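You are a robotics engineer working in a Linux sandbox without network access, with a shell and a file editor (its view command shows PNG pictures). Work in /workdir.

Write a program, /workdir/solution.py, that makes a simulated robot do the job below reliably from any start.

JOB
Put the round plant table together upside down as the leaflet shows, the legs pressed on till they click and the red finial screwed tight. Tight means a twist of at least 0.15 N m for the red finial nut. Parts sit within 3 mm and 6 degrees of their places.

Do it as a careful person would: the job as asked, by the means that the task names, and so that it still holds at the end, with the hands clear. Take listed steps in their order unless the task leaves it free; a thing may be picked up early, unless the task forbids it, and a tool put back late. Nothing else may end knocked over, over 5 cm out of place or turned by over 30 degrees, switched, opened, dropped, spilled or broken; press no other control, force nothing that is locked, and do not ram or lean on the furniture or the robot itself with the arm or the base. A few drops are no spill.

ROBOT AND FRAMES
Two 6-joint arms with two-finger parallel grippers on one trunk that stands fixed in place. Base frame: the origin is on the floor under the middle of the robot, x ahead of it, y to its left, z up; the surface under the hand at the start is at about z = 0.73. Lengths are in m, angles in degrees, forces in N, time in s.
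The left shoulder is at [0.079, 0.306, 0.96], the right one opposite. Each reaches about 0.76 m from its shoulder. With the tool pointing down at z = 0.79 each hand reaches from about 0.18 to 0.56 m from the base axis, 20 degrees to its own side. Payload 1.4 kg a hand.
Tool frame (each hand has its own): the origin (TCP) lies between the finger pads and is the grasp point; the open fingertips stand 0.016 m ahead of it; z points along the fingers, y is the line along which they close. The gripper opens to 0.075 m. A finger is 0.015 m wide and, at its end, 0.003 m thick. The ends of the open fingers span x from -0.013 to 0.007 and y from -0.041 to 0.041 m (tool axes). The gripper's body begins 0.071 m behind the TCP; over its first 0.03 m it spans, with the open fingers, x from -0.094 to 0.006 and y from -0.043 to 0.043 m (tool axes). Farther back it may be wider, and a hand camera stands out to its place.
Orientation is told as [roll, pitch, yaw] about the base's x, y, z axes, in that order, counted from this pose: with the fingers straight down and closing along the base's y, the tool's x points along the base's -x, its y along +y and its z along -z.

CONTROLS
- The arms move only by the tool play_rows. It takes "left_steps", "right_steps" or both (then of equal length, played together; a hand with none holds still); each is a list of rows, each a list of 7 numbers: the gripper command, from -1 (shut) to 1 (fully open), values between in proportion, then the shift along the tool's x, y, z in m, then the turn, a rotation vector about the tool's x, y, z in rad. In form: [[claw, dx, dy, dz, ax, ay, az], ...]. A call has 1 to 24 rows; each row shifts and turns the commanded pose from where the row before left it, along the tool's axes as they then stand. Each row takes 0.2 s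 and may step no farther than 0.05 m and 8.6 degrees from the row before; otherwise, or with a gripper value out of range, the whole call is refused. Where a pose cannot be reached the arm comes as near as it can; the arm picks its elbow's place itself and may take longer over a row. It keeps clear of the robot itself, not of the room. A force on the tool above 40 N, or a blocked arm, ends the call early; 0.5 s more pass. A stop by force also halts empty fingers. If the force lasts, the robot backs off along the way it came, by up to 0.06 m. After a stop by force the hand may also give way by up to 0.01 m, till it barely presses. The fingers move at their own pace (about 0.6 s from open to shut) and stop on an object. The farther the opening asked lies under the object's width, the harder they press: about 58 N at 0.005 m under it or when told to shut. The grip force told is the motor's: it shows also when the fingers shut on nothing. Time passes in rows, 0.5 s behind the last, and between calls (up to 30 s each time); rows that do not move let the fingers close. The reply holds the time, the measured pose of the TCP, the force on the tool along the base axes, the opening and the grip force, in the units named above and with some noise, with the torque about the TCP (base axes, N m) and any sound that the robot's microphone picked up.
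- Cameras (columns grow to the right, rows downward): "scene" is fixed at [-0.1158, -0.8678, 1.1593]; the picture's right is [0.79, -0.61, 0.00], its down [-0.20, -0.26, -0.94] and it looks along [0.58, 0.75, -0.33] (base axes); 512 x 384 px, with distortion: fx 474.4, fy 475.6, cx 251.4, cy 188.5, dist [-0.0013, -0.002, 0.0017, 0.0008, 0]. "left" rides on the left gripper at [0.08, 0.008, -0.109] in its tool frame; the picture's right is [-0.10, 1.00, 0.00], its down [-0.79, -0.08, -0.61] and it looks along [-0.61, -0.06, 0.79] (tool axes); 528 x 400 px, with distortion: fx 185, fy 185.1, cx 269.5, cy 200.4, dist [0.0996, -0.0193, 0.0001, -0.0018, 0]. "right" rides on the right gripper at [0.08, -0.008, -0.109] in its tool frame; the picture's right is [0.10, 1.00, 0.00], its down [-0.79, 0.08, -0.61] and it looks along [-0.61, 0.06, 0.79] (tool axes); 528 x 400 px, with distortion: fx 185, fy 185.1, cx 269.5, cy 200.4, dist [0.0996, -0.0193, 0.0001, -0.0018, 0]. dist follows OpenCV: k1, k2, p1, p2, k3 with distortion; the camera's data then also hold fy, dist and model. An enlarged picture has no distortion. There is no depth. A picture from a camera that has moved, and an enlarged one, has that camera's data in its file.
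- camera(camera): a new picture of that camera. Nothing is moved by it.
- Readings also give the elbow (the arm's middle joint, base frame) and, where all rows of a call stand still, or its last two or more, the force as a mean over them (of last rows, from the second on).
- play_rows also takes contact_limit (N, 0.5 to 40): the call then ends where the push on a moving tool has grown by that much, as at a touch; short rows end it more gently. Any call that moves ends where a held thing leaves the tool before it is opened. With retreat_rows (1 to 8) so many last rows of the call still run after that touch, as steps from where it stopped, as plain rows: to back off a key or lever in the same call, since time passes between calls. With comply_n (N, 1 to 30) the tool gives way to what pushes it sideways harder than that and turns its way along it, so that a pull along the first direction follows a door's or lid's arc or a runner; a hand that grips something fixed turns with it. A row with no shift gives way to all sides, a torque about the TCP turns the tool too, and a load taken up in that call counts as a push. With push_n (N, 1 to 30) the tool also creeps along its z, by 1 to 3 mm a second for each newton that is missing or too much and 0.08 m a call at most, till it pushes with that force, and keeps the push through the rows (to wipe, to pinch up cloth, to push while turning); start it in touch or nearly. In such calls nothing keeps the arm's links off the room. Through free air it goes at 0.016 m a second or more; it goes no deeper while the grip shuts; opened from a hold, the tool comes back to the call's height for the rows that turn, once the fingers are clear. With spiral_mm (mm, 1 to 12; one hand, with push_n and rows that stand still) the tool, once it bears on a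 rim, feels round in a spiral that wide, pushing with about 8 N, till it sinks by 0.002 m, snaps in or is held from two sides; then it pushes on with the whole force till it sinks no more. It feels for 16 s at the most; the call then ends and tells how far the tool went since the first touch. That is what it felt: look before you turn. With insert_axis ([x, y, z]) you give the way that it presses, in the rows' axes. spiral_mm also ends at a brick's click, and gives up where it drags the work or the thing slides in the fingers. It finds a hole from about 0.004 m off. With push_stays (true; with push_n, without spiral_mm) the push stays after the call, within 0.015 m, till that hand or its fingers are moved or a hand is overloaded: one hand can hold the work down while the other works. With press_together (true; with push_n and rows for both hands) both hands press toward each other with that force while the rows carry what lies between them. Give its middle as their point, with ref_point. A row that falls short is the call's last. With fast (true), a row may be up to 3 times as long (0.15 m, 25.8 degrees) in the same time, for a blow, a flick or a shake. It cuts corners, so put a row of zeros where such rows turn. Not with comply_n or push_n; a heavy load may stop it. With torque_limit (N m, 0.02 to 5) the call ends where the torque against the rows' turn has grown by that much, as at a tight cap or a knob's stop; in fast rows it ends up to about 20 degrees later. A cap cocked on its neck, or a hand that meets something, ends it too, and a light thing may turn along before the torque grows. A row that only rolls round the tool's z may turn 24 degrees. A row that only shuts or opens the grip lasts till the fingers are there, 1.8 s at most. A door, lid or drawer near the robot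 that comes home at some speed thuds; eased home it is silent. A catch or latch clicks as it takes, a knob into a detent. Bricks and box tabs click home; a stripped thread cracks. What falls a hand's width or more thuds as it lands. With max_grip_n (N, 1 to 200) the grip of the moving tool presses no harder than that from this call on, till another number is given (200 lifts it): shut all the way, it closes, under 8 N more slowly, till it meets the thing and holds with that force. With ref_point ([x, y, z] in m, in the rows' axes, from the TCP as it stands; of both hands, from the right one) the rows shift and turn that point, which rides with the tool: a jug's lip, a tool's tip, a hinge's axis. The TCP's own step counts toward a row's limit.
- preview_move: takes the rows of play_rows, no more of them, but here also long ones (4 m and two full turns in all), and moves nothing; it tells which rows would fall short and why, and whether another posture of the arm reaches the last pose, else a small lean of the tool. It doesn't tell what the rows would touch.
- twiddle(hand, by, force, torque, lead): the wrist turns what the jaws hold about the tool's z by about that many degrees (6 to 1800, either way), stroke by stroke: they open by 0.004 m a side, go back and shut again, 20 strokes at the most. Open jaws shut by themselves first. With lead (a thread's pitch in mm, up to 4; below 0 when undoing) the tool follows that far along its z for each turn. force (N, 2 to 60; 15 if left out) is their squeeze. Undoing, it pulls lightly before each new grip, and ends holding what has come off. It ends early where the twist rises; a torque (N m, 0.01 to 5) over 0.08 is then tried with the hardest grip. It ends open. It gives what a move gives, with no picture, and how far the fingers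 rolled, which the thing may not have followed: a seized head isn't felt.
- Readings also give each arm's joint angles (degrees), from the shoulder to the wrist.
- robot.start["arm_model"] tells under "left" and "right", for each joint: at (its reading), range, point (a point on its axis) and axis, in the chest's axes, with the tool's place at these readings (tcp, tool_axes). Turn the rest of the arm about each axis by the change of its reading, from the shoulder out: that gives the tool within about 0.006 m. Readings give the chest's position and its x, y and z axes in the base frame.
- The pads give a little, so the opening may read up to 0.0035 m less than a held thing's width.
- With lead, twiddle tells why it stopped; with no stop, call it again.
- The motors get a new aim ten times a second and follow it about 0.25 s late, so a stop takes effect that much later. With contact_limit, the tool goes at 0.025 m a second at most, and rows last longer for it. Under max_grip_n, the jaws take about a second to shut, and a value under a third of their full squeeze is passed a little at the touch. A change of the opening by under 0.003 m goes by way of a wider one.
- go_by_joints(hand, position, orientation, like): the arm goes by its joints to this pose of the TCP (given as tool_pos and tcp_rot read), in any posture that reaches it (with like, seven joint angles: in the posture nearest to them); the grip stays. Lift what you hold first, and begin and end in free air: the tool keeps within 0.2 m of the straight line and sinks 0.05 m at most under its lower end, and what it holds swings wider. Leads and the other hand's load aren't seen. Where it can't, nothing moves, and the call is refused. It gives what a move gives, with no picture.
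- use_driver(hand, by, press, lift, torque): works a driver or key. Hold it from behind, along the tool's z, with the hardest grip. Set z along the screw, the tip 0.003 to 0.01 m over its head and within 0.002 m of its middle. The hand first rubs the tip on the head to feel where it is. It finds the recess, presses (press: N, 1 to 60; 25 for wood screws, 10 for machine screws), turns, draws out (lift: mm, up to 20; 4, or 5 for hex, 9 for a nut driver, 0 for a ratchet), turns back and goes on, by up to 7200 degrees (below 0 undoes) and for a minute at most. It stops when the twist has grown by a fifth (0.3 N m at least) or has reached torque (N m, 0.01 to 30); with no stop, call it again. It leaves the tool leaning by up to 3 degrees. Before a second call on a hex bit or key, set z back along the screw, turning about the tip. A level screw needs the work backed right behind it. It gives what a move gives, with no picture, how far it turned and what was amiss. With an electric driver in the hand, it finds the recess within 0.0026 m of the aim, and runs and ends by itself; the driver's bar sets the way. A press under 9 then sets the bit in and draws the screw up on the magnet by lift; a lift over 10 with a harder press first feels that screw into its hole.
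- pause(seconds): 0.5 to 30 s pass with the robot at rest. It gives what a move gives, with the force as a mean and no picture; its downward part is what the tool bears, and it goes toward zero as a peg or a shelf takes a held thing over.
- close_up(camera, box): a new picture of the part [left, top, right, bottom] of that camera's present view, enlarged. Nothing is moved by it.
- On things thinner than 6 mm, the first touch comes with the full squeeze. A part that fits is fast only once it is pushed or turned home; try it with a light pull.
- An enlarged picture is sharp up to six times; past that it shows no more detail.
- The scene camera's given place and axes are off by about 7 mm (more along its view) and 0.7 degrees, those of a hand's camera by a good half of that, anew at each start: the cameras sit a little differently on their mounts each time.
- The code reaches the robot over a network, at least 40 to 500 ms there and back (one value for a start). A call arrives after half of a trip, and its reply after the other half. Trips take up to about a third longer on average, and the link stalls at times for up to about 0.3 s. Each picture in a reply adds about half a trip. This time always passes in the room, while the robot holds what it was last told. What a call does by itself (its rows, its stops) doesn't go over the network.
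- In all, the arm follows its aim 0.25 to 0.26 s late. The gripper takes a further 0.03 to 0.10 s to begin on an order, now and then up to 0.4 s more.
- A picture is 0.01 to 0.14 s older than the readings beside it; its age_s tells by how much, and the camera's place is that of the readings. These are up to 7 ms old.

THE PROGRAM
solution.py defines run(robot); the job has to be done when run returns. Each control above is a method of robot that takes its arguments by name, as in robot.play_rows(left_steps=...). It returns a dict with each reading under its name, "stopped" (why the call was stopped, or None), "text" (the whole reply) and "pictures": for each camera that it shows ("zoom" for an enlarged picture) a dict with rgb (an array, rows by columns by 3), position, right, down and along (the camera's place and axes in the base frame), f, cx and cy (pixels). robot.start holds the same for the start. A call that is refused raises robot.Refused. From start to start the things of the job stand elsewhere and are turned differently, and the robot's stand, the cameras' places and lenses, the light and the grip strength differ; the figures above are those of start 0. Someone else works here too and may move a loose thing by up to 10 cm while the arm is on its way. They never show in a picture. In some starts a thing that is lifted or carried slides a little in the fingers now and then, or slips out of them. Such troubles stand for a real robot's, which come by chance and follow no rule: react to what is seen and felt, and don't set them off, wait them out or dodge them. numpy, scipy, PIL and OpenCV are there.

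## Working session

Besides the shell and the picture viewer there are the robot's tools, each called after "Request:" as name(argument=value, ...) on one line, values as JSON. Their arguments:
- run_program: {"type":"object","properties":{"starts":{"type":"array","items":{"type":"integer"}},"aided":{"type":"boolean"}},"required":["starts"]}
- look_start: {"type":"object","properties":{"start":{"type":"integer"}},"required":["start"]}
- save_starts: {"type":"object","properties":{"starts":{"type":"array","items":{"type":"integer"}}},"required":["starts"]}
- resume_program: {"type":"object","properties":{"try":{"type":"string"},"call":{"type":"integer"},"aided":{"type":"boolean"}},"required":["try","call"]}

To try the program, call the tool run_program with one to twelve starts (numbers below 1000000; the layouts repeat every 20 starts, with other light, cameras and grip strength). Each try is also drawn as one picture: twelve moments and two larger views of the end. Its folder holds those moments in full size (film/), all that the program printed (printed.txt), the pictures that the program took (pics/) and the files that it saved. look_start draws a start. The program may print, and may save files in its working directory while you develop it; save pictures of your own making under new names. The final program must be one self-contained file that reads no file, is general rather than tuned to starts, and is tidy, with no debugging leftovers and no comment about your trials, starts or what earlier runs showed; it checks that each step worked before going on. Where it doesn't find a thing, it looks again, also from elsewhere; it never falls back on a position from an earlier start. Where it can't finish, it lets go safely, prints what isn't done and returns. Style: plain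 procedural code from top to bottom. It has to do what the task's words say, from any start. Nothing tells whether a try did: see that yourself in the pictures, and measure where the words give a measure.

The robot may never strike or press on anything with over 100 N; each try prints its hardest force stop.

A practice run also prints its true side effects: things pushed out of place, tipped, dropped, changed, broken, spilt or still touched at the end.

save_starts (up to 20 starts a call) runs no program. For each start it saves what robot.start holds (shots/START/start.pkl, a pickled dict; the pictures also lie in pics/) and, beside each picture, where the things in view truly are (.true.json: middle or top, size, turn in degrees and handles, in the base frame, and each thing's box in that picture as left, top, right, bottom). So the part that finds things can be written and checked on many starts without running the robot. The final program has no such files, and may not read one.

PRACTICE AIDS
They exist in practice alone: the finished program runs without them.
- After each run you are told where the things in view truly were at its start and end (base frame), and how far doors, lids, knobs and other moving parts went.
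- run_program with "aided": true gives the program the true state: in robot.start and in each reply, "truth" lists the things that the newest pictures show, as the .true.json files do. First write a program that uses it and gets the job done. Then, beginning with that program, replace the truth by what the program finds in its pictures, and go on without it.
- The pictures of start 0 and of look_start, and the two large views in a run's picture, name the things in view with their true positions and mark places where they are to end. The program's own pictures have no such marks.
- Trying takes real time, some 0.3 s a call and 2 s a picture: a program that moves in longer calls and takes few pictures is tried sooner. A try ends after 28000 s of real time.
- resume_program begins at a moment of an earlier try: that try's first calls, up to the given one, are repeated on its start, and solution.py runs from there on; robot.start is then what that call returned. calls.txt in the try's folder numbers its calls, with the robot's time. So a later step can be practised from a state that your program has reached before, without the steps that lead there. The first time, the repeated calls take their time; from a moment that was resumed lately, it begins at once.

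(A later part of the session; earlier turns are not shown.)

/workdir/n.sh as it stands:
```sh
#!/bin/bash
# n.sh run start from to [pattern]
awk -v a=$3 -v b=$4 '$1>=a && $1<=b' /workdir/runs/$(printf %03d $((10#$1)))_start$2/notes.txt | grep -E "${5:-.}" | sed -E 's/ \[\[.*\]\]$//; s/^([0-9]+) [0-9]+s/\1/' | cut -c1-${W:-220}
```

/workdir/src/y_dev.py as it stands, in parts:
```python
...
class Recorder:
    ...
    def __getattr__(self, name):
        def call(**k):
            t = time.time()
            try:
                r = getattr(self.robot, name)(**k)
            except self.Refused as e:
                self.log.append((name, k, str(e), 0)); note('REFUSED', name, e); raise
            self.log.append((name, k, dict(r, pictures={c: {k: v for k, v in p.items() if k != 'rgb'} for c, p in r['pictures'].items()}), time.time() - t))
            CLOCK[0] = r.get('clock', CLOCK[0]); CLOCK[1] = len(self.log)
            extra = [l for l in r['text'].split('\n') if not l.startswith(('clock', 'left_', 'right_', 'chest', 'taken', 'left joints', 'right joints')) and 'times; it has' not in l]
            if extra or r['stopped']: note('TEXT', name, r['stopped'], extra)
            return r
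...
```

Request:
run_program(starts=[65,73,75,76,77,79,61,62,74,68], aided=true)

```text
start 65: the program ran to its end; ended at 1374 s after 866 calls; force stops 0; side effects: none; picture: runs/022_start65/film.png
truly, at the start (base frame, m): walnut apron rail middle [0.316, -0.319, 0.736], turned -77.0 degrees; walnut bun foot middle [0.45, 0.151, 0.749], turned 176.0 degrees; walnut apron rail middle [0.625, -0.477, 0.754], turned 47.0 degrees; walnut bun foot middle [0.468, 0.353, 0.74], turned -105.0 degrees; walnut apron rail middle [0.682, -0.332, 0.736], turned 77.0 degrees; walnut bun foot middle [0.529, 0.117, 0.749], turned 118.0 degrees; walnut apron rail middle [0.517, -0.268, 0.754], turned -108.0 degrees; walnut bun foot middle [0.673, 0.018, 0.74], turned -103.0 degrees; stretcher with the stud middle [0.47, -0.355, 0.756], turned -90.0 degrees; stretcher with the middle hole middle [0.405, -0.355, 0.753], turned -90.0 degrees; turned table leg middle [0.59, 0.265, 0.817], turned -90.0 degrees; turned table leg middle [0.59, 0.203, 0.817], turned -90.0 degrees; turned table leg middle [0.59, 0.141, 0.817], turned -90.0 degrees; turned table leg middle [0.59, 0.079, 0.817], turned -90.0 degrees; red finial nut middle [0.318, 0.092, 0.739], turned 46.0 degrees; round plant table top middle [0.505, -0.09, 0.755], turned -90.0 degrees
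truly, at the end (base frame, m): walnut apron rail middle [0.563, -0.089, 0.77], turned -90.0 degrees; walnut bun foot middle [0.563, -0.149, 0.912], turned 176.0 degrees; walnut apron rail middle [0.503, -0.149, 0.77], turned 1.0 degrees; walnut bun foot middle [0.562, -0.029, 0.912], turned 27.0 degrees; walnut apron rail middle [0.442, -0.09, 0.77], turned -89.0 degrees; walnut bun foot middle [0.442, -0.03, 0.912], turned 164.0 degrees; walnut apron rail middle [0.502, -0.03, 0.77], turned -180.0 degrees; walnut bun foot middle [0.443, -0.15, 0.912], turned -161.0 degrees; stretcher with the stud middle [0.503, -0.089, 0.9], turned 45.0 degrees; stretcher with the middle hole middle [0.502, -0.089, 0.896], turned 136.0 degrees; turned table leg middle [0.563, -0.149, 0.833], turned -90.0 degrees; turned table leg middle [0.562, -0.029, 0.833], turned 166.0 degrees; turned table leg middle [0.443, -0.15, 0.833], turned -90.0 degrees; turned table leg middle [0.442, -0.03, 0.833], turned -89.0 degrees; red finial nut middle [0.503, -0.089, 0.911], turned 108.0 degrees
Setback: the fingers missed the rail
Setback: the rail does not go on
Setback: no grip leads the nut to its place
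Setback: the fingers do not get down to the foot
The table is put together.
calls 866 pics 179 real 2513 cpu 179 MB 294

start 73: the program ran to its end; ended at 989 s after 583 calls; force stops 0; side effects: none; picture: runs/022_start73/film.png
truly, at the start (base frame, m): walnut apron rail middle [0.58, -0.214, 0.745], turned 81.0 degrees; walnut bun foot middle [0.548, 0.161, 0.749], turned -36.0 degrees; walnut apron rail middle [0.588, -0.427, 0.75], turned -19.0 degrees; walnut bun foot middle [0.572, 0.106, 0.74], turned 104.0 degrees; walnut apron rail middle [0.45, -0.295, 0.754], turned -90.0 degrees; walnut bun foot middle [0.275, 0.131, 0.749], turned 93.0 degrees; walnut apron rail middle [0.214, -0.343, 0.75], turned 27.0 degrees; walnut bun foot middle [0.412, -0.247, 0.749], turned -180.0 degrees; stretcher with the stud middle [0.39, -0.377, 0.753], turned -77.0 degrees; stretcher with the middle hole middle [0.315, -0.341, 0.753], turned -95.0 degrees; turned table leg middle [0.49, 0.265, 0.817], turned -90.0 degrees; turned table leg middle [0.49, 0.203, 0.817], turned -90.0 degrees; turned table leg middle [0.49, 0.141, 0.817], turned -90.0 degrees; turned table leg middle [0.49, 0.079, 0.817], turned -90.0 degrees; yellow cloth middle [0.56, 0.429, 0.746], its own corners [[0.547, 0.525, 0.731], [0.475, 0.428, 0.731], [0.547, 0.339, 0.738], [0.656, 0.505, 0.732]], 30% lying open
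truly, at the end (base frame, m): walnut apron rail middle [0.404, -0.15, 0.77], turned -180.0 degrees; walnut bun foot middle [0.344, -0.15, 0.912], turned 173.0 degrees; walnut apron rail middle [0.344, -0.091, 0.77], turned 89.0 degrees; walnut bun foot middle [0.345, -0.031, 0.912], turned 30.0 degrees; walnut apron rail middle [0.405, -0.031, 0.77], turned 180.0 degrees; walnut bun foot middle [0.464, -0.151, 0.912], turned 19.0 degrees; walnut apron rail middle [0.464, -0.091, 0.77], turned 90.0 degrees; walnut bun foot middle [0.465, -0.031, 0.912], turned 120.0 degrees; stretcher with the stud middle [0.404, -0.091, 0.9], turned 44.0 degrees; stretcher with the middle hole middle [0.405, -0.091, 0.896], turned -45.0 degrees; turned table leg middle [0.464, -0.151, 0.833], turned -91.0 degrees; turned table leg middle [0.344, -0.15, 0.833], turned -91.0 degrees; turned table leg middle [0.464, -0.031, 0.833], turned 150.0 degrees; turned table leg middle [0.344, -0.03, 0.833], turned -90.0 degrees; red finial nut middle [0.404, -0.091, 0.911], turned 89.0 degrees
Setback: out of the left arm's reach
Setback: the fingers do not get down to the foot
The table is put together.
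calls 583 pics 138 real 1808 cpu 87 MB 281

start 75: the program ran to its end; ended at 1008 s after 650 calls; force stops 0; side effects: none; picture: runs/022_start75/film.png
truly, at the start (base frame, m): walnut apron rail middle [0.551, -0.262, 0.754], turned 85.0 degrees; walnut bun foot middle [0.422, 0.337, 0.74], turned -131.0 degrees; walnut apron rail middle [0.576, -0.379, 0.751], turned -169.0 degrees; walnut bun foot middle [0.606, 0.18, 0.74], turned -134.0 degrees; walnut apron rail middle [0.267, -0.344, 0.754], turned -81.0 degrees; walnut bun foot middle [0.351, 0.339, 0.74], turned 25.0 degrees; walnut apron rail middle [0.59, -0.477, 0.736], turned 91.0 degrees; walnut bun foot middle [0.279, 0.205, 0.749], turned -103.0 degrees; stretcher with the stud middle [0.386, -0.359, 0.754], turned -103.0 degrees; stretcher with the middle hole middle [0.305, -0.355, 0.753], turned -90.0 degrees; turned table leg middle [0.49, 0.265, 0.817], turned -90.0 degrees; turned table leg middle [0.49, 0.203, 0.817], turned -90.0 degrees; turned table leg middle [0.49, 0.141, 0.817], turned -90.0 degrees; turned table leg middle [0.49, 0.079, 0.817], turned -90.0 degrees; red finial nut middle [0.566, 0.232, 0.743], turned -18.0 degrees; round plant table top middle [0.405, -0.09, 0.755], turned -90.0 degrees
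truly, at the end (base frame, m): walnut apron rail middle [0.405, -0.031, 0.77], turned 0.0 degrees; walnut bun foot middle [0.464, -0.031, 0.912], turned 65.0 degrees; walnut apron rail middle [0.405, -0.15, 0.77], turned -180.0 degrees; walnut bun foot middle [0.345, -0.031, 0.912], turned -134.0 degrees; walnut apron rail middle [0.465, -0.091, 0.77], turned -91.0 degrees; walnut bun foot middle [0.344, -0.15, 0.912], turned -156.0 degrees; walnut apron rail middle [0.345, -0.091, 0.77], turned -90.0 degrees; walnut bun foot middle [0.465, -0.15, 0.912], turned -104.0 degrees; stretcher with the stud middle [0.404, -0.091, 0.9], turned -135.0 degrees; stretcher with the middle hole middle [0.404, -0.091, 0.896], turned -45.0 degrees; turned table leg middle [0.465, -0.15, 0.833], turned -90.0 degrees; turned table leg middle [0.345, -0.15, 0.833], turned -60.0 degrees; turned table leg middle [0.465, -0.03, 0.833], turned -74.0 degrees; turned table leg middle [0.345, -0.03, 0.833], turned -90.0 degrees; red finial nut middle [0.404, -0.091, 0.911], turned -49.0 degrees
The table is put together.
calls 650 pics 151 real 1832 cpu 97 MB 260

start 76: the program ran to its end; ended at 779 s after 517 calls; force stops 0; side effects: none; picture: runs/022_start76/film.png
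truly, at the start (base frame, m): walnut apron rail middle [0.472, -0.372, 0.754], turned 178.0 degrees; walnut bun foot middle [0.312, 0.261, 0.749], turned 60.0 degrees; walnut apron rail middle [0.584, -0.48, 0.745], turned 85.0 degrees; walnut bun foot middle [0.443, 0.255, 0.749], turned 100.0 degrees; walnut apron rail middle [0.479, -0.276, 0.754], turned 94.0 degrees; walnut bun foot middle [0.304, 0.128, 0.749], turned 7.0 degrees; walnut apron rail middle [0.578, -0.378, 0.75], turned -132.0 degrees; walnut bun foot middle [0.263, 0.074, 0.749], turned 133.0 degrees; stretcher with the stud middle [0.376, -0.41, 0.756], turned -101.0 degrees; stretcher with the middle hole middle [0.305, -0.355, 0.753], turned -90.0 degrees; turned table leg middle [0.49, 0.265, 0.817], turned -90.0 degrees; turned table leg middle [0.49, 0.203, 0.817], turned -90.0 degrees; turned table leg middle [0.49, 0.141, 0.817], turned -90.0 degrees; turned table leg middle [0.49, 0.079, 0.817], turned -90.0 degrees; red finial nut middle [0.202, -0.235, 0.739], turned -85.0 degrees; yellow cloth middle [0.56, 0.429, 0.746], its own corners [[0.547, 0.525, 0.731], [0.475, 0.428, 0.731], [0.547, 0.339, 0.738], [0.656, 0.505, 0.732]], 30% lying open
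truly, at the end (base frame, m): walnut apron rail middle [0.464, -0.09, 0.77], turned -90.0 degrees; walnut bun foot middle [0.345, -0.029, 0.912], turned 106.0 degrees; walnut apron rail middle [0.344, -0.089, 0.77], turned 90.0 degrees; walnut bun foot middle [0.465, -0.03, 0.912], turned -35.0 degrees; walnut apron rail middle [0.405, -0.029, 0.77], turned 0.0 degrees; walnut bun foot middle [0.464, -0.15, 0.912], turned -142.0 degrees; walnut apron rail middle [0.405, -0.149, 0.77], turned -180.0 degrees; walnut bun foot middle [0.344, -0.149, 0.912], turned 133.0 degrees; stretcher with the stud middle [0.404, -0.09, 0.9], turned 44.0 degrees; stretcher with the middle hole middle [0.404, -0.09, 0.896], turned -45.0 degrees; turned table leg middle [0.464, -0.15, 0.833], turned -90.0 degrees; turned table leg middle [0.344, -0.149, 0.833], turned 120.0 degrees; turned table leg middle [0.465, -0.03, 0.833], turned 120.0 degrees; turned table leg middle [0.345, -0.029, 0.833], turned 90.0 degrees; red finial nut middle [0.404, -0.09, 0.911], turned 71.0 degrees
Setback: the fingers do not get down to the foot
Setback: the foot is not seen where it was
The table is put together.
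calls 517 pics 129 real 1487 cpu 78 MB 249

start 77: the program ran to its end; ended at 408 s after 280 calls; force stops 0; side effects: none; picture: runs/022_start77/film.png
truly, at the start (base frame, m): walnut apron rail middle [0.566, 0.109, 0.745], turned -28.0 degrees; walnut bun foot middle [0.353, 0.586, 0.749], turned -18.0 degrees; walnut apron rail middle [0.282, 0.175, 0.754], turned 84.0 degrees; walnut bun foot middle [0.229, 0.483, 0.74], turned -92.0 degrees; walnut apron rail middle [0.226, 0.247, 0.754], turned -83.0 degrees; walnut bun foot middle [0.3, 0.631, 0.749], turned -125.0 degrees; walnut apron rail middle [0.453, 0.24, 0.754], turned 166.0 degrees; walnut bun foot middle [0.243, 0.365, 0.749], turned -133.0 degrees; stretcher with the stud middle [0.325, 0.184, 0.756], turned 78.0 degrees; stretcher with the middle hole middle [0.253, 0.172, 0.753], turned -102.0 degrees; turned table leg middle [0.563, 0.739, 0.817], turned -102.0 degrees; turned table leg middle [0.55, 0.679, 0.817], turned -102.0 degrees; turned table leg middle [0.537, 0.618, 0.817], turned -102.0 degrees; turned table leg middle [0.524, 0.557, 0.817], turned -102.0 degrees; red finial nut middle [0.631, 0.76, 0.748], turned -174.0 degrees; round plant table top middle [0.406, 0.41, 0.755], turned -102.0 degrees
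truly, at the end (base frame, m): walnut apron rail middle [0.346, 0.422, 0.77], turned 78.0 degrees; walnut bun foot middle [0.353, 0.586, 0.749], turned -18.0 degrees; walnut apron rail middle [0.418, 0.468, 0.77], turned -12.0 degrees; walnut bun foot middle [0.229, 0.483, 0.74], turned -92.0 degrees; walnut apron rail middle [0.464, 0.397, 0.77], turned 78.0 degrees; walnut bun foot middle [0.3, 0.631, 0.749], turned -125.0 degrees; walnut apron rail middle [0.393, 0.351, 0.77], turned 168.0 degrees; walnut bun foot middle [0.243, 0.365, 0.749], turned -133.0 degrees; stretcher with the stud middle [0.404, 0.41, 0.9], turned -147.0 degrees; stretcher with the middle hole middle [0.404, 0.41, 0.896], turned -57.0 degrees; turned table leg middle [0.334, 0.363, 0.833], turned -100.0 degrees; turned table leg middle [0.359, 0.481, 0.833], turned -102.0 degrees; turned table leg middle [0.451, 0.338, 0.833], turned -102.0 degrees; turned table leg middle [0.476, 0.456, 0.833], turned -102.0 degrees; red finial nut middle [0.631, 0.76, 0.748], turned -174.0 degrees; round plant table top middle [0.405, 0.41, 0.755], turned -102.0 degrees
Setback: no grip leads the nut to its place
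Setback: no grip leads the nut to its place
Setback: no grip leads the nut to its place
Setback: no grip leads the nut to its place
Setback: no grip leads the nut to its place
Setback: no grip leads the nut to its place
Setback: no grip leads the nut to its place
Not done: nut, tightening, foot, foot, foot, foot
calls 280 pics 84 real 708 cpu 89 MB 206

start 79: the program ran to its end; ended at 1001 s after 571 calls; force stops 0; side effects: none; picture: runs/022_start79/film.png
truly, at the start (base frame, m): walnut apron rail middle [0.576, -0.34, 0.736], turned -88.0 degrees; walnut bun foot middle [0.337, 0.238, 0.749], turned -143.0 degrees; walnut apron rail middle [0.425, -0.402, 0.754], turned 56.0 degrees; walnut bun foot middle [0.569, 0.311, 0.74], turned 103.0 degrees; walnut apron rail middle [0.207, -0.317, 0.745], turned -131.0 degrees; walnut bun foot middle [0.434, 0.136, 0.749], turned -87.0 degrees; walnut apron rail middle [0.662, -0.393, 0.745], turned -179.0 degrees; walnut bun foot middle [0.36, 0.073, 0.749], turned 22.0 degrees; stretcher with the stud middle [0.45, -0.255, 0.748], turned -2.0 degrees; stretcher with the middle hole middle [0.305, -0.355, 0.753], turned -90.0 degrees; turned table leg middle [0.49, 0.265, 0.817], turned -90.0 degrees; turned table leg middle [0.49, 0.203, 0.817], turned -90.0 degrees; turned table leg middle [0.49, 0.141, 0.817], turned -90.0 degrees; turned table leg middle [0.49, 0.079, 0.817], turned -90.0 degrees; red finial nut middle [0.202, 0.069, 0.739], turned -68.0 degrees; round plant table top middle [0.405, -0.09, 0.755], turned -90.0 degrees
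truly, at the end (base frame, m): walnut apron rail middle [0.402, -0.152, 0.77], turned 180.0 degrees; walnut bun foot middle [0.462, -0.152, 0.912], turned -142.0 degrees; walnut apron rail middle [0.402, -0.032, 0.77], turned 0.0 degrees; walnut bun foot middle [0.342, -0.032, 0.912], turned -47.0 degrees; walnut apron rail middle [0.462, -0.093, 0.77], turned -90.0 degrees; walnut bun foot middle [0.462, -0.032, 0.912], turned -56.0 degrees; walnut apron rail middle [0.343, -0.092, 0.77], turned -90.0 degrees; walnut bun foot middle [0.342, -0.152, 0.912], turned 20.0 degrees; stretcher with the stud middle [0.402, -0.093, 0.9], turned 45.0 degrees; stretcher with the middle hole middle [0.403, -0.093, 0.896], turned -45.0 degrees; turned table leg middle [0.462, -0.152, 0.833], turned 165.0 degrees; turned table leg middle [0.342, -0.152, 0.833], turned 135.0 degrees; turned table leg middle [0.463, -0.032, 0.833], turned -75.0 degrees; turned table leg middle [0.343, -0.032, 0.833], turned -105.0 degrees; red finial nut middle [0.402, -0.093, 0.911], turned 54.0 degrees
Setback: the foot is not seen where it was
The table is put together.
calls 571 pics 143 real 1836 cpu 127 MB 232

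start 61: the program ran to its end; ended at 854 s after 546 calls; force stops 0; side effects: none; picture: runs/022_start61/film.png
truly, at the start (base frame, m): walnut apron rail middle [0.351, -0.31, 0.754], turned -79.0 degrees; walnut bun foot middle [0.31, 0.12, 0.749], turned -29.0 degrees; walnut apron rail middle [0.416, -0.232, 0.754], turned -179.0 degrees; walnut bun foot middle [0.593, 0.262, 0.74], turned -18.0 degrees; walnut apron rail middle [0.212, -0.33, 0.745], turned -142.0 degrees; walnut bun foot middle [0.199, 0.0, 0.74], turned 145.0 degrees; walnut apron rail middle [0.548, -0.519, 0.745], turned 53.0 degrees; walnut bun foot middle [0.241, 0.127, 0.74], turned -46.0 degrees; stretcher with the stud middle [0.397, -0.401, 0.752], turned -89.0 degrees; stretcher with the middle hole middle [0.574, -0.276, 0.736], turned 94.0 degrees; turned table leg middle [0.49, 0.265, 0.817], turned -90.0 degrees; turned table leg middle [0.49, 0.203, 0.817], turned -90.0 degrees; turned table leg middle [0.49, 0.141, 0.817], turned -90.0 degrees; turned table leg middle [0.49, 0.079, 0.817], turned -90.0 degrees; red finial nut middle [0.33, 0.271, 0.748], turned 28.0 degrees; round plant table top middle [0.405, -0.09, 0.755], turned -90.0 degrees
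truly, at the end (base frame, m): walnut apron rail middle [0.404, -0.03, 0.77], turned 180.0 degrees; walnut bun foot middle [0.344, -0.15, 0.912], turned -29.0 degrees; walnut apron rail middle [0.404, -0.15, 0.77], turned -180.0 degrees; walnut bun foot middle [0.344, -0.03, 0.912], turned -82.0 degrees; walnut apron rail middle [0.464, -0.09, 0.77], turned -90.0 degrees; walnut bun foot middle [0.464, -0.03, 0.912], turned 50.0 degrees; walnut apron rail middle [0.344, -0.09, 0.77], turned -90.0 degrees; walnut bun foot middle [0.464, -0.15, 0.912], turned 74.0 degrees; stretcher with the stud middle [0.404, -0.09, 0.9], turned -135.0 degrees; stretcher with the middle hole middle [0.404, -0.09, 0.896], turned -46.0 degrees; turned table leg middle [0.464, -0.15, 0.833], turned -90.0 degrees; turned table leg middle [0.344, -0.15, 0.833], turned -90.0 degrees; turned table leg middle [0.464, -0.03, 0.833], turned -90.0 degrees; turned table leg middle [0.344, -0.03, 0.833], turned 90.0 degrees; red finial nut middle [0.404, -0.09, 0.911], turned 50.0 degrees
Setback: the lower is not seen where it was
Setback: the lower is not seen where it was
Setback: the foot is not seen where it was
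The table is put together.
calls 546 pics 150 real 1605 cpu 110 MB 274

start 62: the program ran to its end; ended at 1108 s after 723 calls; force stops 0; side effects: none; picture: runs/022_start62/film.png
truly, at the start (base frame, m): walnut apron rail middle [0.415, -0.531, 0.736], turned -23.0 degrees; walnut bun foot middle [0.297, 0.374, 0.74], turned 74.0 degrees; walnut apron rail middle [0.396, -0.407, 0.754], turned 90.0 degrees; walnut bun foot middle [0.572, 0.289, 0.74], turned 46.0 degrees; walnut apron rail middle [0.256, -0.187, 0.754], turned 95.0 degrees; walnut bun foot middle [0.213, -0.106, 0.74], turned 38.0 degrees; walnut apron rail middle [0.452, -0.354, 0.754], turned 125.0 degrees; walnut bun foot middle [0.569, 0.109, 0.743], turned -67.0 degrees; stretcher with the stud middle [0.48, -0.263, 0.752], turned -4.0 degrees; stretcher with the middle hole middle [0.306, -0.318, 0.745], turned -179.0 degrees; turned table leg middle [0.49, 0.265, 0.817], turned -90.0 degrees; turned table leg middle [0.49, 0.203, 0.817], turned -90.0 degrees; turned table leg middle [0.49, 0.141, 0.817], turned -90.0 degrees; turned table leg middle [0.49, 0.079, 0.817], turned -90.0 degrees; red finial nut middle [0.566, 0.054, 0.743], turned -174.0 degrees; round plant table top middle [0.405, -0.09, 0.755], turned -90.0 degrees
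truly, at the end (base frame, m): walnut apron rail middle [0.345, -0.089, 0.77], turned 89.0 degrees; walnut bun foot middle [0.345, -0.029, 0.912], turned -108.0 degrees; walnut apron rail middle [0.405, -0.029, 0.77], turned -180.0 degrees; walnut bun foot middle [0.464, -0.149, 0.912], turned -29.0 degrees; walnut apron rail middle [0.465, -0.09, 0.77], turned 90.0 degrees; walnut bun foot middle [0.465, -0.029, 0.912], turned -96.0 degrees; walnut apron rail middle [0.405, -0.149, 0.77], turned 179.0 degrees; walnut bun foot middle [0.344, -0.149, 0.912], turned -65.0 degrees; stretcher with the stud middle [0.405, -0.089, 0.9], turned 45.0 degrees; stretcher with the middle hole middle [0.405, -0.089, 0.896], turned -45.0 degrees; turned table leg middle [0.465, -0.149, 0.833], turned -75.0 degrees; turned table leg middle [0.345, -0.149, 0.833], turned -166.0 degrees; turned table leg middle [0.465, -0.029, 0.833], turned 150.0 degrees; turned table leg middle [0.345, -0.029, 0.833], turned -90.0 degrees; red finial nut middle [0.405, -0.089, 0.911], turned 175.0 degrees; yellow cloth middle [0.56, 0.429, 0.746], its own corners [[0.547, 0.525, 0.731], [0.475, 0.428, 0.731], [0.547, 0.339, 0.738], [0.656, 0.505, 0.732]], 30% lying open
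Setback: the rail is not seen where it was
Setback: the rail is not seen where it was
Setback: the rail is not seen where it was
Setback: the rail does not go on
Setback: the fingers do not get down to the foot
Setback: the fingers do not get down to the foot
Setback: the foot is not seen where it was
The table is put together.
calls 723 pics 169 real 2058 cpu 131 MB 260

start 74: the program ran to its end; ended at 1282 s after 842 calls; force stops 1, the hardest at 40 N; side effects: none; picture: runs/022_start74/film.png
truly, at the start (base frame, m): walnut apron rail middle [0.588, -0.108, 0.736], turned -83.0 degrees; walnut bun foot middle [0.293, 0.091, 0.749], turned 0.0 degrees; walnut apron rail middle [0.249, -0.341, 0.753], turned 128.0 degrees; walnut bun foot middle [0.481, 0.376, 0.74], turned 171.0 degrees; walnut apron rail middle [0.583, 0.021, 0.736], turned 77.0 degrees; walnut bun foot middle [0.353, 0.198, 0.749], turned -91.0 degrees; walnut apron rail middle [0.579, -0.495, 0.736], turned -98.0 degrees; walnut bun foot middle [0.377, 0.095, 0.749], turned -117.0 degrees; stretcher with the stud middle [0.348, -0.337, 0.753], turned 91.0 degrees; stretcher with the middle hole middle [0.22, -0.101, 0.736], turned 79.0 degrees; turned table leg middle [0.49, 0.265, 0.817], turned -90.0 degrees; turned table leg middle [0.49, 0.203, 0.817], turned -90.0 degrees; turned table leg middle [0.49, 0.141, 0.817], turned -90.0 degrees; turned table leg middle [0.49, 0.079, 0.817], turned -90.0 degrees; red finial nut middle [0.279, 0.282, 0.748], turned -139.0 degrees; round plant table top middle [0.405, -0.09, 0.755], turned -90.0 degrees
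truly, at the end (base frame, m): walnut apron rail middle [0.404, -0.148, 0.77], turned 180.0 degrees; walnut bun foot middle [0.343, -0.148, 0.912], turned 0.0 degrees; walnut apron rail middle [0.463, -0.089, 0.77], turned 90.0 degrees; walnut bun foot middle [0.344, -0.028, 0.912], turned -145.0 degrees; walnut apron rail middle [0.344, -0.089, 0.77], turned 90.0 degrees; walnut bun foot middle [0.464, -0.149, 0.912], turned -60.0 degrees; walnut apron rail middle [0.404, -0.028, 0.77], turned 0.0 degrees; walnut bun foot middle [0.464, -0.029, 0.912], turned -119.0 degrees; stretcher with the stud middle [0.403, -0.088, 0.9], turned 45.0 degrees; stretcher with the middle hole middle [0.404, -0.088, 0.896], turned 134.0 degrees; turned table leg middle [0.464, -0.149, 0.833], turned 150.0 degrees; turned table leg middle [0.344, -0.148, 0.833], turned 120.0 degrees; turned table leg middle [0.464, -0.029, 0.833], turned -60.0 degrees; turned table leg middle [0.344, -0.028, 0.833], turned -105.0 degrees; red finial nut middle [0.403, -0.088, 0.911], turned -88.0 degrees
Setback: the rail does not go on
Setback: the rail is not seen where it was
Setback: the rail is not seen where it was
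Setback: the rail slipped out of the fingers
Setback: the rail does not go on
Setback: the right arm was stopped in row 4 (right hand): the force on the tool passed its limit at 40 N (the readings are from after the stop); the commanded pose is now the measured one
The table is put together.
calls 842 pics 189 real 2519 cpu 173 MB 267

start 68: the program ran to its end; ended at 809 s after 561 calls; force stops 0; side effects: none; picture: runs/022_start68/film.png
truly, at the start (base frame, m): walnut apron rail middle [0.567, -0.496, 0.752], turned 123.0 degrees; walnut bun foot middle [0.366, 0.287, 0.749], turned -121.0 degrees; walnut apron rail middle [0.339, -0.407, 0.754], turned 90.0 degrees; walnut bun foot middle [0.361, 0.392, 0.74], turned 60.0 degrees; walnut apron rail middle [0.574, -0.367, 0.751], turned -11.0 degrees; walnut bun foot middle [0.259, 0.162, 0.749], turned -79.0 degrees; walnut apron rail middle [0.551, -0.332, 0.754], turned -180.0 degrees; walnut bun foot middle [0.334, 0.073, 0.749], turned 98.0 degrees; stretcher with the stud middle [0.37, -0.355, 0.756], turned -90.0 degrees; stretcher with the middle hole middle [0.305, -0.355, 0.753], turned -90.0 degrees; turned table leg middle [0.49, 0.265, 0.817], turned -90.0 degrees; turned table leg middle [0.49, 0.203, 0.817], turned -90.0 degrees; turned table leg middle [0.49, 0.141, 0.817], turned -90.0 degrees; turned table leg middle [0.49, 0.079, 0.817], turned -90.0 degrees; red finial nut middle [0.6, 0.221, 0.739], turned -141.0 degrees; round plant table top middle [0.405, -0.09, 0.755], turned -90.0 degrees
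truly, at the end (base frame, m): walnut apron rail middle [0.345, -0.09, 0.77], turned -90.0 degrees; walnut bun foot middle [0.345, -0.15, 0.912], turned -31.0 degrees; walnut apron rail middle [0.464, -0.09, 0.77], turned -90.0 degrees; walnut bun foot middle [0.465, -0.03, 0.912], turned -60.0 degrees; walnut apron rail middle [0.405, -0.149, 0.77], turned 0.0 degrees; walnut bun foot middle [0.465, -0.15, 0.912], turned 131.0 degrees; walnut apron rail middle [0.405, -0.03, 0.77], turned 180.0 degrees; walnut bun foot middle [0.344, -0.029, 0.912], turned 97.0 degrees; stretcher with the stud middle [0.405, -0.09, 0.9], turned 45.0 degrees; stretcher with the middle hole middle [0.405, -0.09, 0.896], turned -45.0 degrees; turned table leg middle [0.465, -0.15, 0.833], turned -90.0 degrees; turned table leg middle [0.345, -0.15, 0.833], turned 180.0 degrees; turned table leg middle [0.465, -0.03, 0.833], turned 121.0 degrees; turned table leg middle [0.345, -0.03, 0.833], turned 75.0 degrees; red finial nut middle [0.405, -0.09, 0.911], turned 42.0 degrees
The table is put together.
calls 561 pics 126 real 1496 cpu 82 MB 254
```

```bash
cd /workdir; cp -r src src_022; W=150 ./n.sh 22 74 0 9999 '=====|SETBACK|forget|TEXT' | grep -v snap | grep -v "===== \(leg\|foot\)"; for s in 65 62 73 76 61 79; do echo "-- $s"; W=90 ./n.sh 22 $s 0 9999 'SETBACK|forget'; done
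```

```text
30 ===== rail <253.2 -341.4 737.6 yaw 127.8 tilt 14.9>
103 SETBACK the rail does not go on
103 ===== rail <252.6 -339.1 740.0 yaw 128.9 tilt 15.1>
139 ===== rail <565.3 -493.3 735.9 yaw 82.0 tilt 90.2>
186 ===== rail <573.3 -108.6 736.7 yaw 97.5 tilt 90.2>
232 ===== rail <569.0 25.3 735.6 yaw 77.5 tilt 90.2>
239 SETBACK the rail is not seen where it was
239 ===== rail <570.2 25.4 734.2 yaw 77.3 tilt 90.4>
246 SETBACK the rail is not seen where it was
246 ===== rail <567.9 26.0 736.9 yaw 77.4 tilt 90.2>
256 TEXT play_rows stopped in row 6 (left hand): the held thing left the tool; the commanded pose is now the measured one [stopped in row 6 (left hand
257 forget rail <567.9 22.2 735.6 yaw 77.1 tilt 90.3> True
257 SETBACK the rail slipped out of the fingers
261 ===== rail <579.0 17.1 735.9 yaw 95.5 tilt 90.1>
389 SETBACK the rail does not go on
389 ===== rail <427.5 251.7 784.9 yaw -158.9 tilt 90.2>
530 ===== lower <352.4 -336.7 744.0 yaw 90.6 tilt 26.8>
540 TEXT play_rows stopped in row 4 (right hand): the force on the tool passed its limit at 40 N (the readings are from after the stop); the commanded
541 TEXT go_by_joints None [stops so far: 1, the hardest at 40 N]
541 SETBACK the right arm was stopped in row 4 (right hand): the force on the tool passed its limit at 40 N (the readings are from after the stop); th
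541 ===== lower <351.6 -337.2 742.6 yaw 90.1 tilt 23.2>
542 TEXT play_rows None [stops so far: 1, the hardest at 40 N]
543 TEXT play_rows None [stops so far: 1, the hardest at 40 N]
546 TEXT play_rows None [stops so far: 1, the hardest at 40 N]
547 TEXT play_rows None [stops so far: 1, the hardest at 40 N]
548 TEXT play_rows None [stops so far: 1, the hardest at 40 N]
549 TEXT play_rows None [stops so far: 1, the hardest at 40 N]
550 TEXT play_rows None [stops so far: 1, the hardest at 40 N]
551 TEXT play_rows None [stops so far: 1, the hardest at 40 N]
553 TEXT play_rows None [stops so far: 1, the hardest at 40 N]
555 TEXT play_rows None [stops so far: 1, the hardest at 40 N]
557 TEXT play_rows None [stops so far: 1, the hardest at 40 N]
558 TEXT play_rows None [stops so far: 1, the hardest at 40 N]
559 TEXT play_rows None [stops so far: 1, the hardest at 40 N]
560 TEXT play_rows None [stops so far: 1, the hardest at 40 N]
561 TEXT play_rows None [stops so far: 1, the hardest at 40 N]
563 TEXT play_rows None [stops so far: 1, the hardest at 40 N]
564 TEXT play_rows None [stops so far: 1, the hardest at 40 N]
565 TEXT play_rows None [stops so far: 1, the hardest at 40 N]
566 ===== upper <219.6 -100.6 731.2 yaw 79.5 tilt 1.2>
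567 TEXT play_rows None [stops so far: 1, the hardest at 40 N]
570 TEXT play_rows None [stops so far: 1, the hardest at 40 N]
571 TEXT play_rows None [stops so far: 1, the hardest at 40 N]
572 TEXT play_rows None [stops so far: 1, the hardest at 40 N]
573 TEXT play_rows None [stops so far: 1, the hardest at 40 N]
574 TEXT play_rows None [stops so far: 1, the hardest at 40 N]
575 TEXT play_rows None [stops so far: 1, the hardest at 40 N]
577 TEXT play_rows None [stops so far: 1, the hardest at 40 N]
579 TEXT play_rows None [stops so far: 1, the hardest at 40 N]
581 TEXT play_rows None [stops so far: 1, the hardest at 40 N]
582 TEXT play_rows None [stops so far: 1, the hardest at 40 N]
583 TEXT play_rows None [stops so far: 1, the hardest at 40 N]
584 TEXT play_rows None [stops so far: 1, the hardest at 40 N]
585 TEXT play_rows None [stops so far: 1, the hardest at 40 N]
586 TEXT play_rows None [stops so far: 1, the hardest at 40 N]
588 TEXT play_rows None [stops so far: 1, the hardest at 40 N]
589 TEXT play_rows None [stops so far: 1, the hardest at 40 N]
590 TEXT play_rows None [stops so far: 1, the hardest at 40 N]
591 ===== nut <278.1 283.2 741.0 yaw -0.0 tilt 0.2>
592 TEXT play_rows None [stops so far: 1, the hardest at 40 N]
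593 TEXT play_rows None [stops so far: 1, the hardest at 40 N]
594 TEXT play_rows None [stops so far: 1, the hardest at 40 N]
597 TEXT play_rows None [stops so far: 1, the hardest at 40 N]
598 TEXT play_rows None [stops so far: 1, the hardest at 40 N]
599 TEXT play_rows None [stops so far: 1, the hardest at 40 N]
600 TEXT play_rows None [stops so far: 1, the hardest at 40 N]
601 TEXT play_rows None [stops so far: 1, the hardest at 40 N]
602 TEXT play_rows None [stops so far: 1, the hardest at 40 N]
603 TEXT play_rows None [stops so far: 1, the hardest at 40 N]
604 TEXT play_rows None [stops so far: 1, the hardest at 40 N]
605 TEXT play_rows None [stops so far: 1, the hardest at 40 N]
606 TEXT play_rows None [stops so far: 1, the hardest at 40 N]
608 TEXT play_rows None [stops so far: 1, the hardest at 40 N]
610 TEXT play_rows None [stops so far: 1, the hardest at 40 N]
611 TEXT play_rows None [stops so far: 1, the hardest at 40 N]
612 TEXT play_rows None [stops so far: 1, the hardest at 40 N]
613 TEXT play_rows None [stops so far: 1, the hardest at 40 N]
615 TEXT play_rows None [stops so far: 1, the hardest at 40 N]
616 TEXT play_rows None [stops so far: 1, the hardest at 40 N]
617 TEXT play_rows None [stops so far: 1, the hardest at 40 N]
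618 TEXT play_rows None [stops so far: 1, the hardest at 40 N]
619 TEXT play_rows None [stops so far: 1, the hardest at 40 N]
620 TEXT play_rows None [stops so far: 1, the hardest at 40 N]
621 TEXT play_rows None [stops so far: 1, the hardest at 40 N]
622 TEXT play_rows None [stops so far: 1, the hardest at 40 N]
623 TEXT play_rows None [stops so far: 1, the hardest at 40 N]
624 TEXT play_rows None [stops so far: 1, the hardest at 40 N]
625 TEXT play_rows None [stops so far: 1, the hardest at 40 N]
626 TEXT play_rows None [stops so far: 1, the hardest at 40 N]
627 TEXT play_rows None [stops so far: 1, the hardest at 40 N]
628 TEXT play_rows None [stops so far: 1, the hardest at 40 N]
629 TEXT play_rows None [stops so far: 1, the hardest at 40 N]
630 ===== tighten
631 TEXT play_rows None [stops so far: 1, the hardest at 40 N]
632 TEXT play_rows None [stops so far: 1, the hardest at 40 N]
633 TEXT play_rows None [stops so far: 1, the hardest at 40 N]
635 TEXT play_rows None [stops so far: 1, the hardest at 40 N]
636 TEXT play_rows None [stops so far: 1, the hardest at 40 N]
637 TEXT play_rows None [stops so far: 1, the hardest at 40 N]
638 TEXT play_rows None [stops so far: 1, the hardest at 40 N]
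639 TEXT play_rows None [stops so far: 1, the hardest at 40 N]
640 TEXT play_rows None [stops so far: 1, the hardest at 40 N]
641 TEXT play_rows None [stops so far: 1, the hardest at 40 N]
642 TEXT play_rows None [stops so far: 1, the hardest at 40 N]
643 TEXT play_rows None [stops so far: 1, the hardest at 40 N]
644 TEXT play_rows None [stops so far: 1, the hardest at 40 N]
645 TEXT play_rows None [stops so far: 1, the hardest at 40 N]
646 TEXT play_rows None [stops so far: 1, the hardest at 40 N]
647 TEXT play_rows None [stops so far: 1, the hardest at 40 N]
648 TEXT play_rows None [stops so far: 1, the hardest at 40 N]
649 TEXT play_rows None [stops so far: 1, the hardest at 40 N]
650 TEXT play_rows None [stops so far: 1, the hardest at 40 N]
651 TEXT play_rows None [stops so far: 1, the hardest at 40 N]
652 TEXT play_rows None [stops so far: 1, the hardest at 40 N]
653 TEXT play_rows None [stops so far: 1, the hardest at 40 N]
654 TEXT play_rows None [stops so far: 1, the hardest at 40 N]
655 TEXT play_rows None [stops so far: 1, the hardest at 40 N]
656 TEXT play_rows None [stops so far: 1, the hardest at 40 N]
657 TEXT play_rows None [stops so far: 1, the hardest at 40 N]
658 TEXT play_rows None [stops so far: 1, the hardest at 40 N]
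659 TEXT play_rows None [stops so far: 1, the hardest at 40 N]
660 TEXT play_rows None [stops so far: 1, the hardest at 40 N]
661 TEXT play_rows None [stops so far: 1, the hardest at 40 N]
662 TEXT play_rows None [stops so far: 1, the hardest at 40 N]
663 TEXT play_rows None [stops so far: 1, the hardest at 40 N]
664 TEXT play_rows None [stops so far: 1, the hardest at 40 N]
665 TEXT play_rows None [stops so far: 1, the hardest at 40 N]
666 TEXT play_rows None [stops so far: 1, the hardest at 40 N]
667 TEXT play_rows None [stops so far: 1, the hardest at 40 N]
668 TEXT play_rows None [stops so far: 1, the hardest at 40 N]
669 TEXT play_rows None [stops so far: 1, the hardest at 40 N]
670 TEXT play_rows None [stops so far: 1, the hardest at 40 N]
671 TEXT play_rows None [stops so far: 1, the hardest at 40 N]
672 TEXT play_rows None [stops so far: 1, the hardest at 40 N]
673 TEXT play_rows None [stops so far: 1, the hardest at 40 N]
674 TEXT play_rows None [stops so far: 1, the hardest at 40 N]
675 TEXT play_rows None [stops so far: 1, the hardest at 40 N]
676 TEXT play_rows None [stops so far: 1, the hardest at 40 N]
677 TEXT play_rows None [stops so far: 1, the hardest at 40 N]
678 TEXT play_rows None [stops so far: 1, the hardest at 40 N]
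679 TEXT play_rows None [stops so far: 1, the hardest at 40 N]
680 TEXT play_rows None [stops so far: 1, the hardest at 40 N]
681 TEXT play_rows None [stops so far: 1, the hardest at 40 N]
682 TEXT play_rows None [stops so far: 1, the hardest at 40 N]
683 TEXT play_rows None [stops so far: 1, the hardest at 40 N]
684 TEXT play_rows None [stops so far: 1, the hardest at 40 N]
685 TEXT play_rows None [stops so far: 1, the hardest at 40 N]
686 TEXT play_rows None [stops so far: 1, the hardest at 40 N]
687 TEXT play_rows None [stops so far: 1, the hardest at 40 N]
688 TEXT play_rows None [stops so far: 1, the hardest at 40 N]
689 TEXT play_rows None [stops so far: 1, the hardest at 40 N]
690 TEXT play_rows None [stops so far: 1, the hardest at 40 N]
691 TEXT play_rows None [stops so far: 1, the hardest at 40 N]
692 TEXT play_rows None [stops so far: 1, the hardest at 40 N]
693 TEXT play_rows None [stops so far: 1, the hardest at 40 N]
694 TEXT play_rows None [stops so far: 1, the hardest at 40 N]
695 TEXT play_rows None [stops so far: 1, the hardest at 40 N]
696 TEXT play_rows None [stops so far: 1, the hardest at 40 N]
697 TEXT play_rows None [stops so far: 1, the hardest at 40 N]
698 TEXT play_rows None [stops so far: 1, the hardest at 40 N]
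699 TEXT play_rows None [stops so far: 1, the hardest at 40 N]
700 TEXT play_rows None [stops so far: 1, the hardest at 40 N]
701 TEXT play_rows None [stops so far: 1, the hardest at 40 N]
702 TEXT play_rows stopped in row 21 (right hand): the torque grew by the amount asked; the commanded pose is now the measured one [stops so far: 1, t
703 TEXT go_by_joints None [stops so far: 1, the hardest at 40 N]
704 TEXT play_rows None [stops so far: 1, the hardest at 40 N]
705 TEXT play_rows None [stops so far: 1, the hardest at 40 N]
706 TEXT play_rows None [stops so far: 1, the hardest at 40 N]
707 TEXT play_rows None [stops so far: 1, the hardest at 40 N]
708 TEXT play_rows None [stops so far: 1, the hardest at 40 N]
710 TEXT play_rows None [stops so far: 1, the hardest at 40 N]
713 TEXT play_rows None [stops so far: 1, the hardest at 40 N]
714 TEXT play_rows None [stops so far: 1, the hardest at 40 N]
715 TEXT play_rows None [stops so far: 1, the hardest at 40 N]
716 TEXT play_rows None [stops so far: 1, the hardest at 40 N]
717 TEXT play_rows None [stops so far: 1, the hardest at 40 N]
718 TEXT play_rows None [stops so far: 1, the hardest at 40 N]
720 TEXT play_rows None [stops so far: 1, the hardest at 40 N]
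722 TEXT play_rows None [stops so far: 1, the hardest at 40 N]
724 TEXT play_rows None [stops so far: 1, the hardest at 40 N]
725 TEXT play_rows None [stops so far: 1, the hardest at 40 N]
726 TEXT play_rows None [stops so far: 1, the hardest at 40 N]
727 TEXT play_rows None [stops so far: 1, the hardest at 40 N]
729 TEXT play_rows None [stops so far: 1, the hardest at 40 N]
730 TEXT play_rows None [stops so far: 1, the hardest at 40 N]
731 TEXT play_rows None [stops so far: 1, the hardest at 40 N]
733 TEXT play_rows None [stops so far: 1, the hardest at 40 N]
736 TEXT play_rows None [stops so far: 1, the hardest at 40 N]
737 TEXT play_rows None [stops so far: 1, the hardest at 40 N]
738 TEXT play_rows None [stops so far: 1, the hardest at 40 N]
739 TEXT play_rows None [stops so far: 1, the hardest at 40 N]
741 TEXT play_rows None [stops so far: 1, the hardest at 40 N]
743 TEXT play_rows None [stops so far: 1, the hardest at 40 N]
745 TEXT play_rows None [stops so far: 1, the hardest at 40 N]
746 TEXT play_rows None [stops so far: 1, the hardest at 40 N]
747 TEXT play_rows None [stops so far: 1, the hardest at 40 N]
748 TEXT play_rows None [stops so far: 1, the hardest at 40 N]
749 TEXT play_rows None [stops so far: 1, the hardest at 40 N]
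751 TEXT play_rows None [stops so far: 1, the hardest at 40 N]
752 TEXT play_rows None [stops so far: 1, the hardest at 40 N]
753 TEXT play_rows None [stops so far: 1, the hardest at 40 N]
755 TEXT play_rows None [stops so far: 1, the hardest at 40 N]
758 TEXT play_rows None [stops so far: 1, the hardest at 40 N]
759 TEXT play_rows None [stops so far: 1, the hardest at 40 N]
760 TEXT play_rows None [stops so far: 1, the hardest at 40 N]
761 TEXT play_rows None [stops so far: 1, the hardest at 40 N]
763 TEXT play_rows None [stops so far: 1, the hardest at 40 N]
765 TEXT play_rows None [stops so far: 1, the hardest at 40 N]
766 TEXT play_rows None [stops so far: 1, the hardest at 40 N]
768 TEXT play_rows None [stops so far: 1, the hardest at 40 N]
769 TEXT play_rows None [stops so far: 1, the hardest at 40 N]
770 TEXT play_rows None [stops so far: 1, the hardest at 40 N]
771 TEXT play_rows None [stops so far: 1, the hardest at 40 N]
772 TEXT play_rows None [stops so far: 1, the hardest at 40 N]
773 TEXT play_rows None [stops so far: 1, the hardest at 40 N]
774 TEXT play_rows None [stops so far: 1, the hardest at 40 N]
775 TEXT play_rows None [stops so far: 1, the hardest at 40 N]
776 TEXT play_rows None [stops so far: 1, the hardest at 40 N]
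777 TEXT play_rows None [stops so far: 1, the hardest at 40 N]
778 TEXT play_rows None [stops so far: 1, the hardest at 40 N]
780 TEXT play_rows None [stops so far: 1, the hardest at 40 N]
781 TEXT play_rows None [stops so far: 1, the hardest at 40 N]
782 TEXT play_rows None [stops so far: 1, the hardest at 40 N]
784 TEXT play_rows None [stops so far: 1, the hardest at 40 N]
785 TEXT play_rows None [stops so far: 1, the hardest at 40 N]
788 TEXT play_rows None [stops so far: 1, the hardest at 40 N]
789 TEXT play_rows None [stops so far: 1, the hardest at 40 N]
790 TEXT play_rows None [stops so far: 1, the hardest at 40 N]
791 TEXT play_rows None [stops so far: 1, the hardest at 40 N]
793 TEXT play_rows None [stops so far: 1, the hardest at 40 N]
795 TEXT play_rows None [stops so far: 1, the hardest at 40 N]
796 TEXT play_rows None [stops so far: 1, the hardest at 40 N]
797 TEXT play_rows None [stops so far: 1, the hardest at 40 N]
798 TEXT play_rows None [stops so far: 1, the hardest at 40 N]
800 TEXT play_rows None [stops so far: 1, the hardest at 40 N]
801 TEXT play_rows None [stops so far: 1, the hardest at 40 N]
802 TEXT play_rows None [stops so far: 1, the hardest at 40 N]
803 TEXT play_rows None [stops so far: 1, the hardest at 40 N]
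804 TEXT play_rows None [stops so far: 1, the hardest at 40 N]
805 TEXT play_rows None [stops so far: 1, the hardest at 40 N]
806 TEXT play_rows None [stops so far: 1, the hardest at 40 N]
807 TEXT play_rows None [stops so far: 1, the hardest at 40 N]
808 TEXT play_rows None [stops so far: 1, the hardest at 40 N]
809 TEXT play_rows None [stops so far: 1, the hardest at 40 N]
810 TEXT play_rows None [stops so far: 1, the hardest at 40 N]
811 TEXT play_rows None [stops so far: 1, the hardest at 40 N]
812 TEXT play_rows None [stops so far: 1, the hardest at 40 N]
814 TEXT play_rows None [stops so far: 1, the hardest at 40 N]
815 TEXT play_rows None [stops so far: 1, the hardest at 40 N]
816 TEXT play_rows None [stops so far: 1, the hardest at 40 N]
817 TEXT play_rows None [stops so far: 1, the hardest at 40 N]
818 TEXT play_rows None [stops so far: 1, the hardest at 40 N]
819 TEXT play_rows None [stops so far: 1, the hardest at 40 N]
820 TEXT play_rows None [stops so far: 1, the hardest at 40 N]
821 TEXT play_rows None [stops so far: 1, the hardest at 40 N]
822 TEXT play_rows None [stops so far: 1, the hardest at 40 N]
823 TEXT play_rows None [stops so far: 1, the hardest at 40 N]
824 TEXT play_rows None [stops so far: 1, the hardest at 40 N]
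825 TEXT play_rows None [stops so far: 1, the hardest at 40 N]
827 TEXT play_rows None [stops so far: 1, the hardest at 40 N]
828 TEXT play_rows None [stops so far: 1, the hardest at 40 N]
829 TEXT play_rows None [stops so far: 1, the hardest at 40 N]
830 TEXT play_rows None [stops so far: 1, the hardest at 40 N]
831 TEXT play_rows None [stops so far: 1, the hardest at 40 N]
832 TEXT play_rows None [stops so far: 1, the hardest at 40 N]
833 TEXT play_rows None [stops so far: 1, the hardest at 40 N]
834 TEXT play_rows None [stops so far: 1, the hardest at 40 N]
835 TEXT play_rows None [stops so far: 1, the hardest at 40 N]
836 TEXT play_rows None [stops so far: 1, the hardest at 40 N]
838 TEXT play_rows None [stops so far: 1, the hardest at 40 N]
839 TEXT play_rows None [stops so far: 1, the hardest at 40 N]
840 TEXT play_rows None [stops so far: 1, the hardest at 40 N]
842 TEXT play_rows None [stops so far: 1, the hardest at 40 N]
-- 65
128 SETBACK the fingers missed the rail
249 SETBACK the rail does not go on
487 SETBACK no grip leads the nut to its place
786 SETBACK the fingers do not get down to the foot
-- 62
141 SETBACK the rail is not seen where it was
147 SETBACK the rail is not seen where it was
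153 SETBACK the rail is not seen where it was
231 SETBACK the rail does not go on
556 SETBACK the fingers do not get down to the foot
684 SETBACK the fingers do not get down to the foot
686 forget foot <372.6 111.6 741.6 yaw 131.7 tilt 0.6> True
686 SETBACK the foot is not seen where it was
-- 73
184 SETBACK out of the left arm's reach
554 SETBACK the fingers do not get down to the foot
-- 76
416 SETBACK the fingers do not get down to the foot
462 forget foot <437.9 262.4 739.9 yaw -0.0 tilt 0.5> True
462 SETBACK the foot is not seen where it was
-- 61
238 SETBACK the lower is not seen where it was
242 SETBACK the lower is not seen where it was
470 forget foot <588.8 261.5 751.6 yaw -0.5 tilt 178.0> True
470 SETBACK the foot is not seen where it was
491 forget foot <351.5 -137.9 755.0 yaw -0.0 tilt 0.2> False
-- 79
495 forget foot <433.0 135.5 739.8 yaw -0.0 tilt 0.4> True
495 SETBACK the foot is not seen where it was
```

```bash
cd /workdir; export OMP_NUM_THREADS=1; sed -i 's/| cut -c1-\${W:-220}/| grep -v "None .stops so far" | cut -c1-${W:-220} | head -${H:-45}/' n.sh; sed -i "s/'taken', 'left joints'/'stops so', 'taken', 'left joints'/" src/y_dev.py; W=200 ./n.sh 22 74 530 545 'plan|examine|closed|home|grip'; grep -E "^(530|541) .*plan" runs/022_start74/notes.txt; cat t19.py; python3 kv.py 22:74:533,545
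```

```text
530 plan lower 2.73 11
535 examine lower <352.4 -336.7 744.0 yaw 90.6 tilt 26.8> -> lower <351.6 -337.2 742.6 yaw 90.1 tilt 23.2> True 0.913 167 0.757 0 1 1.95 [2.08 1.42 1.4 1.37]
536   home 0 (3.5 1.5 1.6) 2.78
537   home 1 (2.5 0.9 0.6) 1.85
538   home 2 (1.9 -1.6 0.3) 1.61
539   home 3 (0.3 -1.0 -0.8) 0.683
541 plan lower 2.59 8
545 examine lower <351.6 -337.2 742.6 yaw 90.1 tilt 23.2> -> lower <349.1 -336.7 742.6 yaw 90.6 tilt 21.1> True 0.908 205 0.869 0 1 2 [2.11 1.46 1.51 1.45]
530 778s plan lower 2.73 11 [[right 26 0 0 4 1.73] [right 0 1]]
541 796s plan lower 2.59 8 [[right 23 0 0 4 1.59] [right 0 1]]
from dev import *
st,log=pickle.load(open(folder(sys.argv[1])+'/log.pkl','rb'))
a,b=map(int,sys.argv[2:4])
for i,(n,k,r,t) in enumerate(log,1):
    if a<=i<=b and not isinstance(r,str):
        h=k.get('hand') or ('left' if 'left_steps' in k else 'right' if 'right_steps' in k else k.get('camera'))
        if h+'_tool_pos' in r: print(i,n,h,len(k.get(h+'_steps',[])),r[h+'_tool_pos'],r[h+'_tcp_rot'],r[h+'_joint angles'],r[h+'_opening'],r[h+'_ft_torque'])
        if len(sys.argv)>4 and 'truth' in r and n!='play_rows':
            for t in things(r):
                if sys.argv[4]==KIND.get(t['name']): print('   ',i,{k:v for k,v in t.items() if k not in('name','box','size')})
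```

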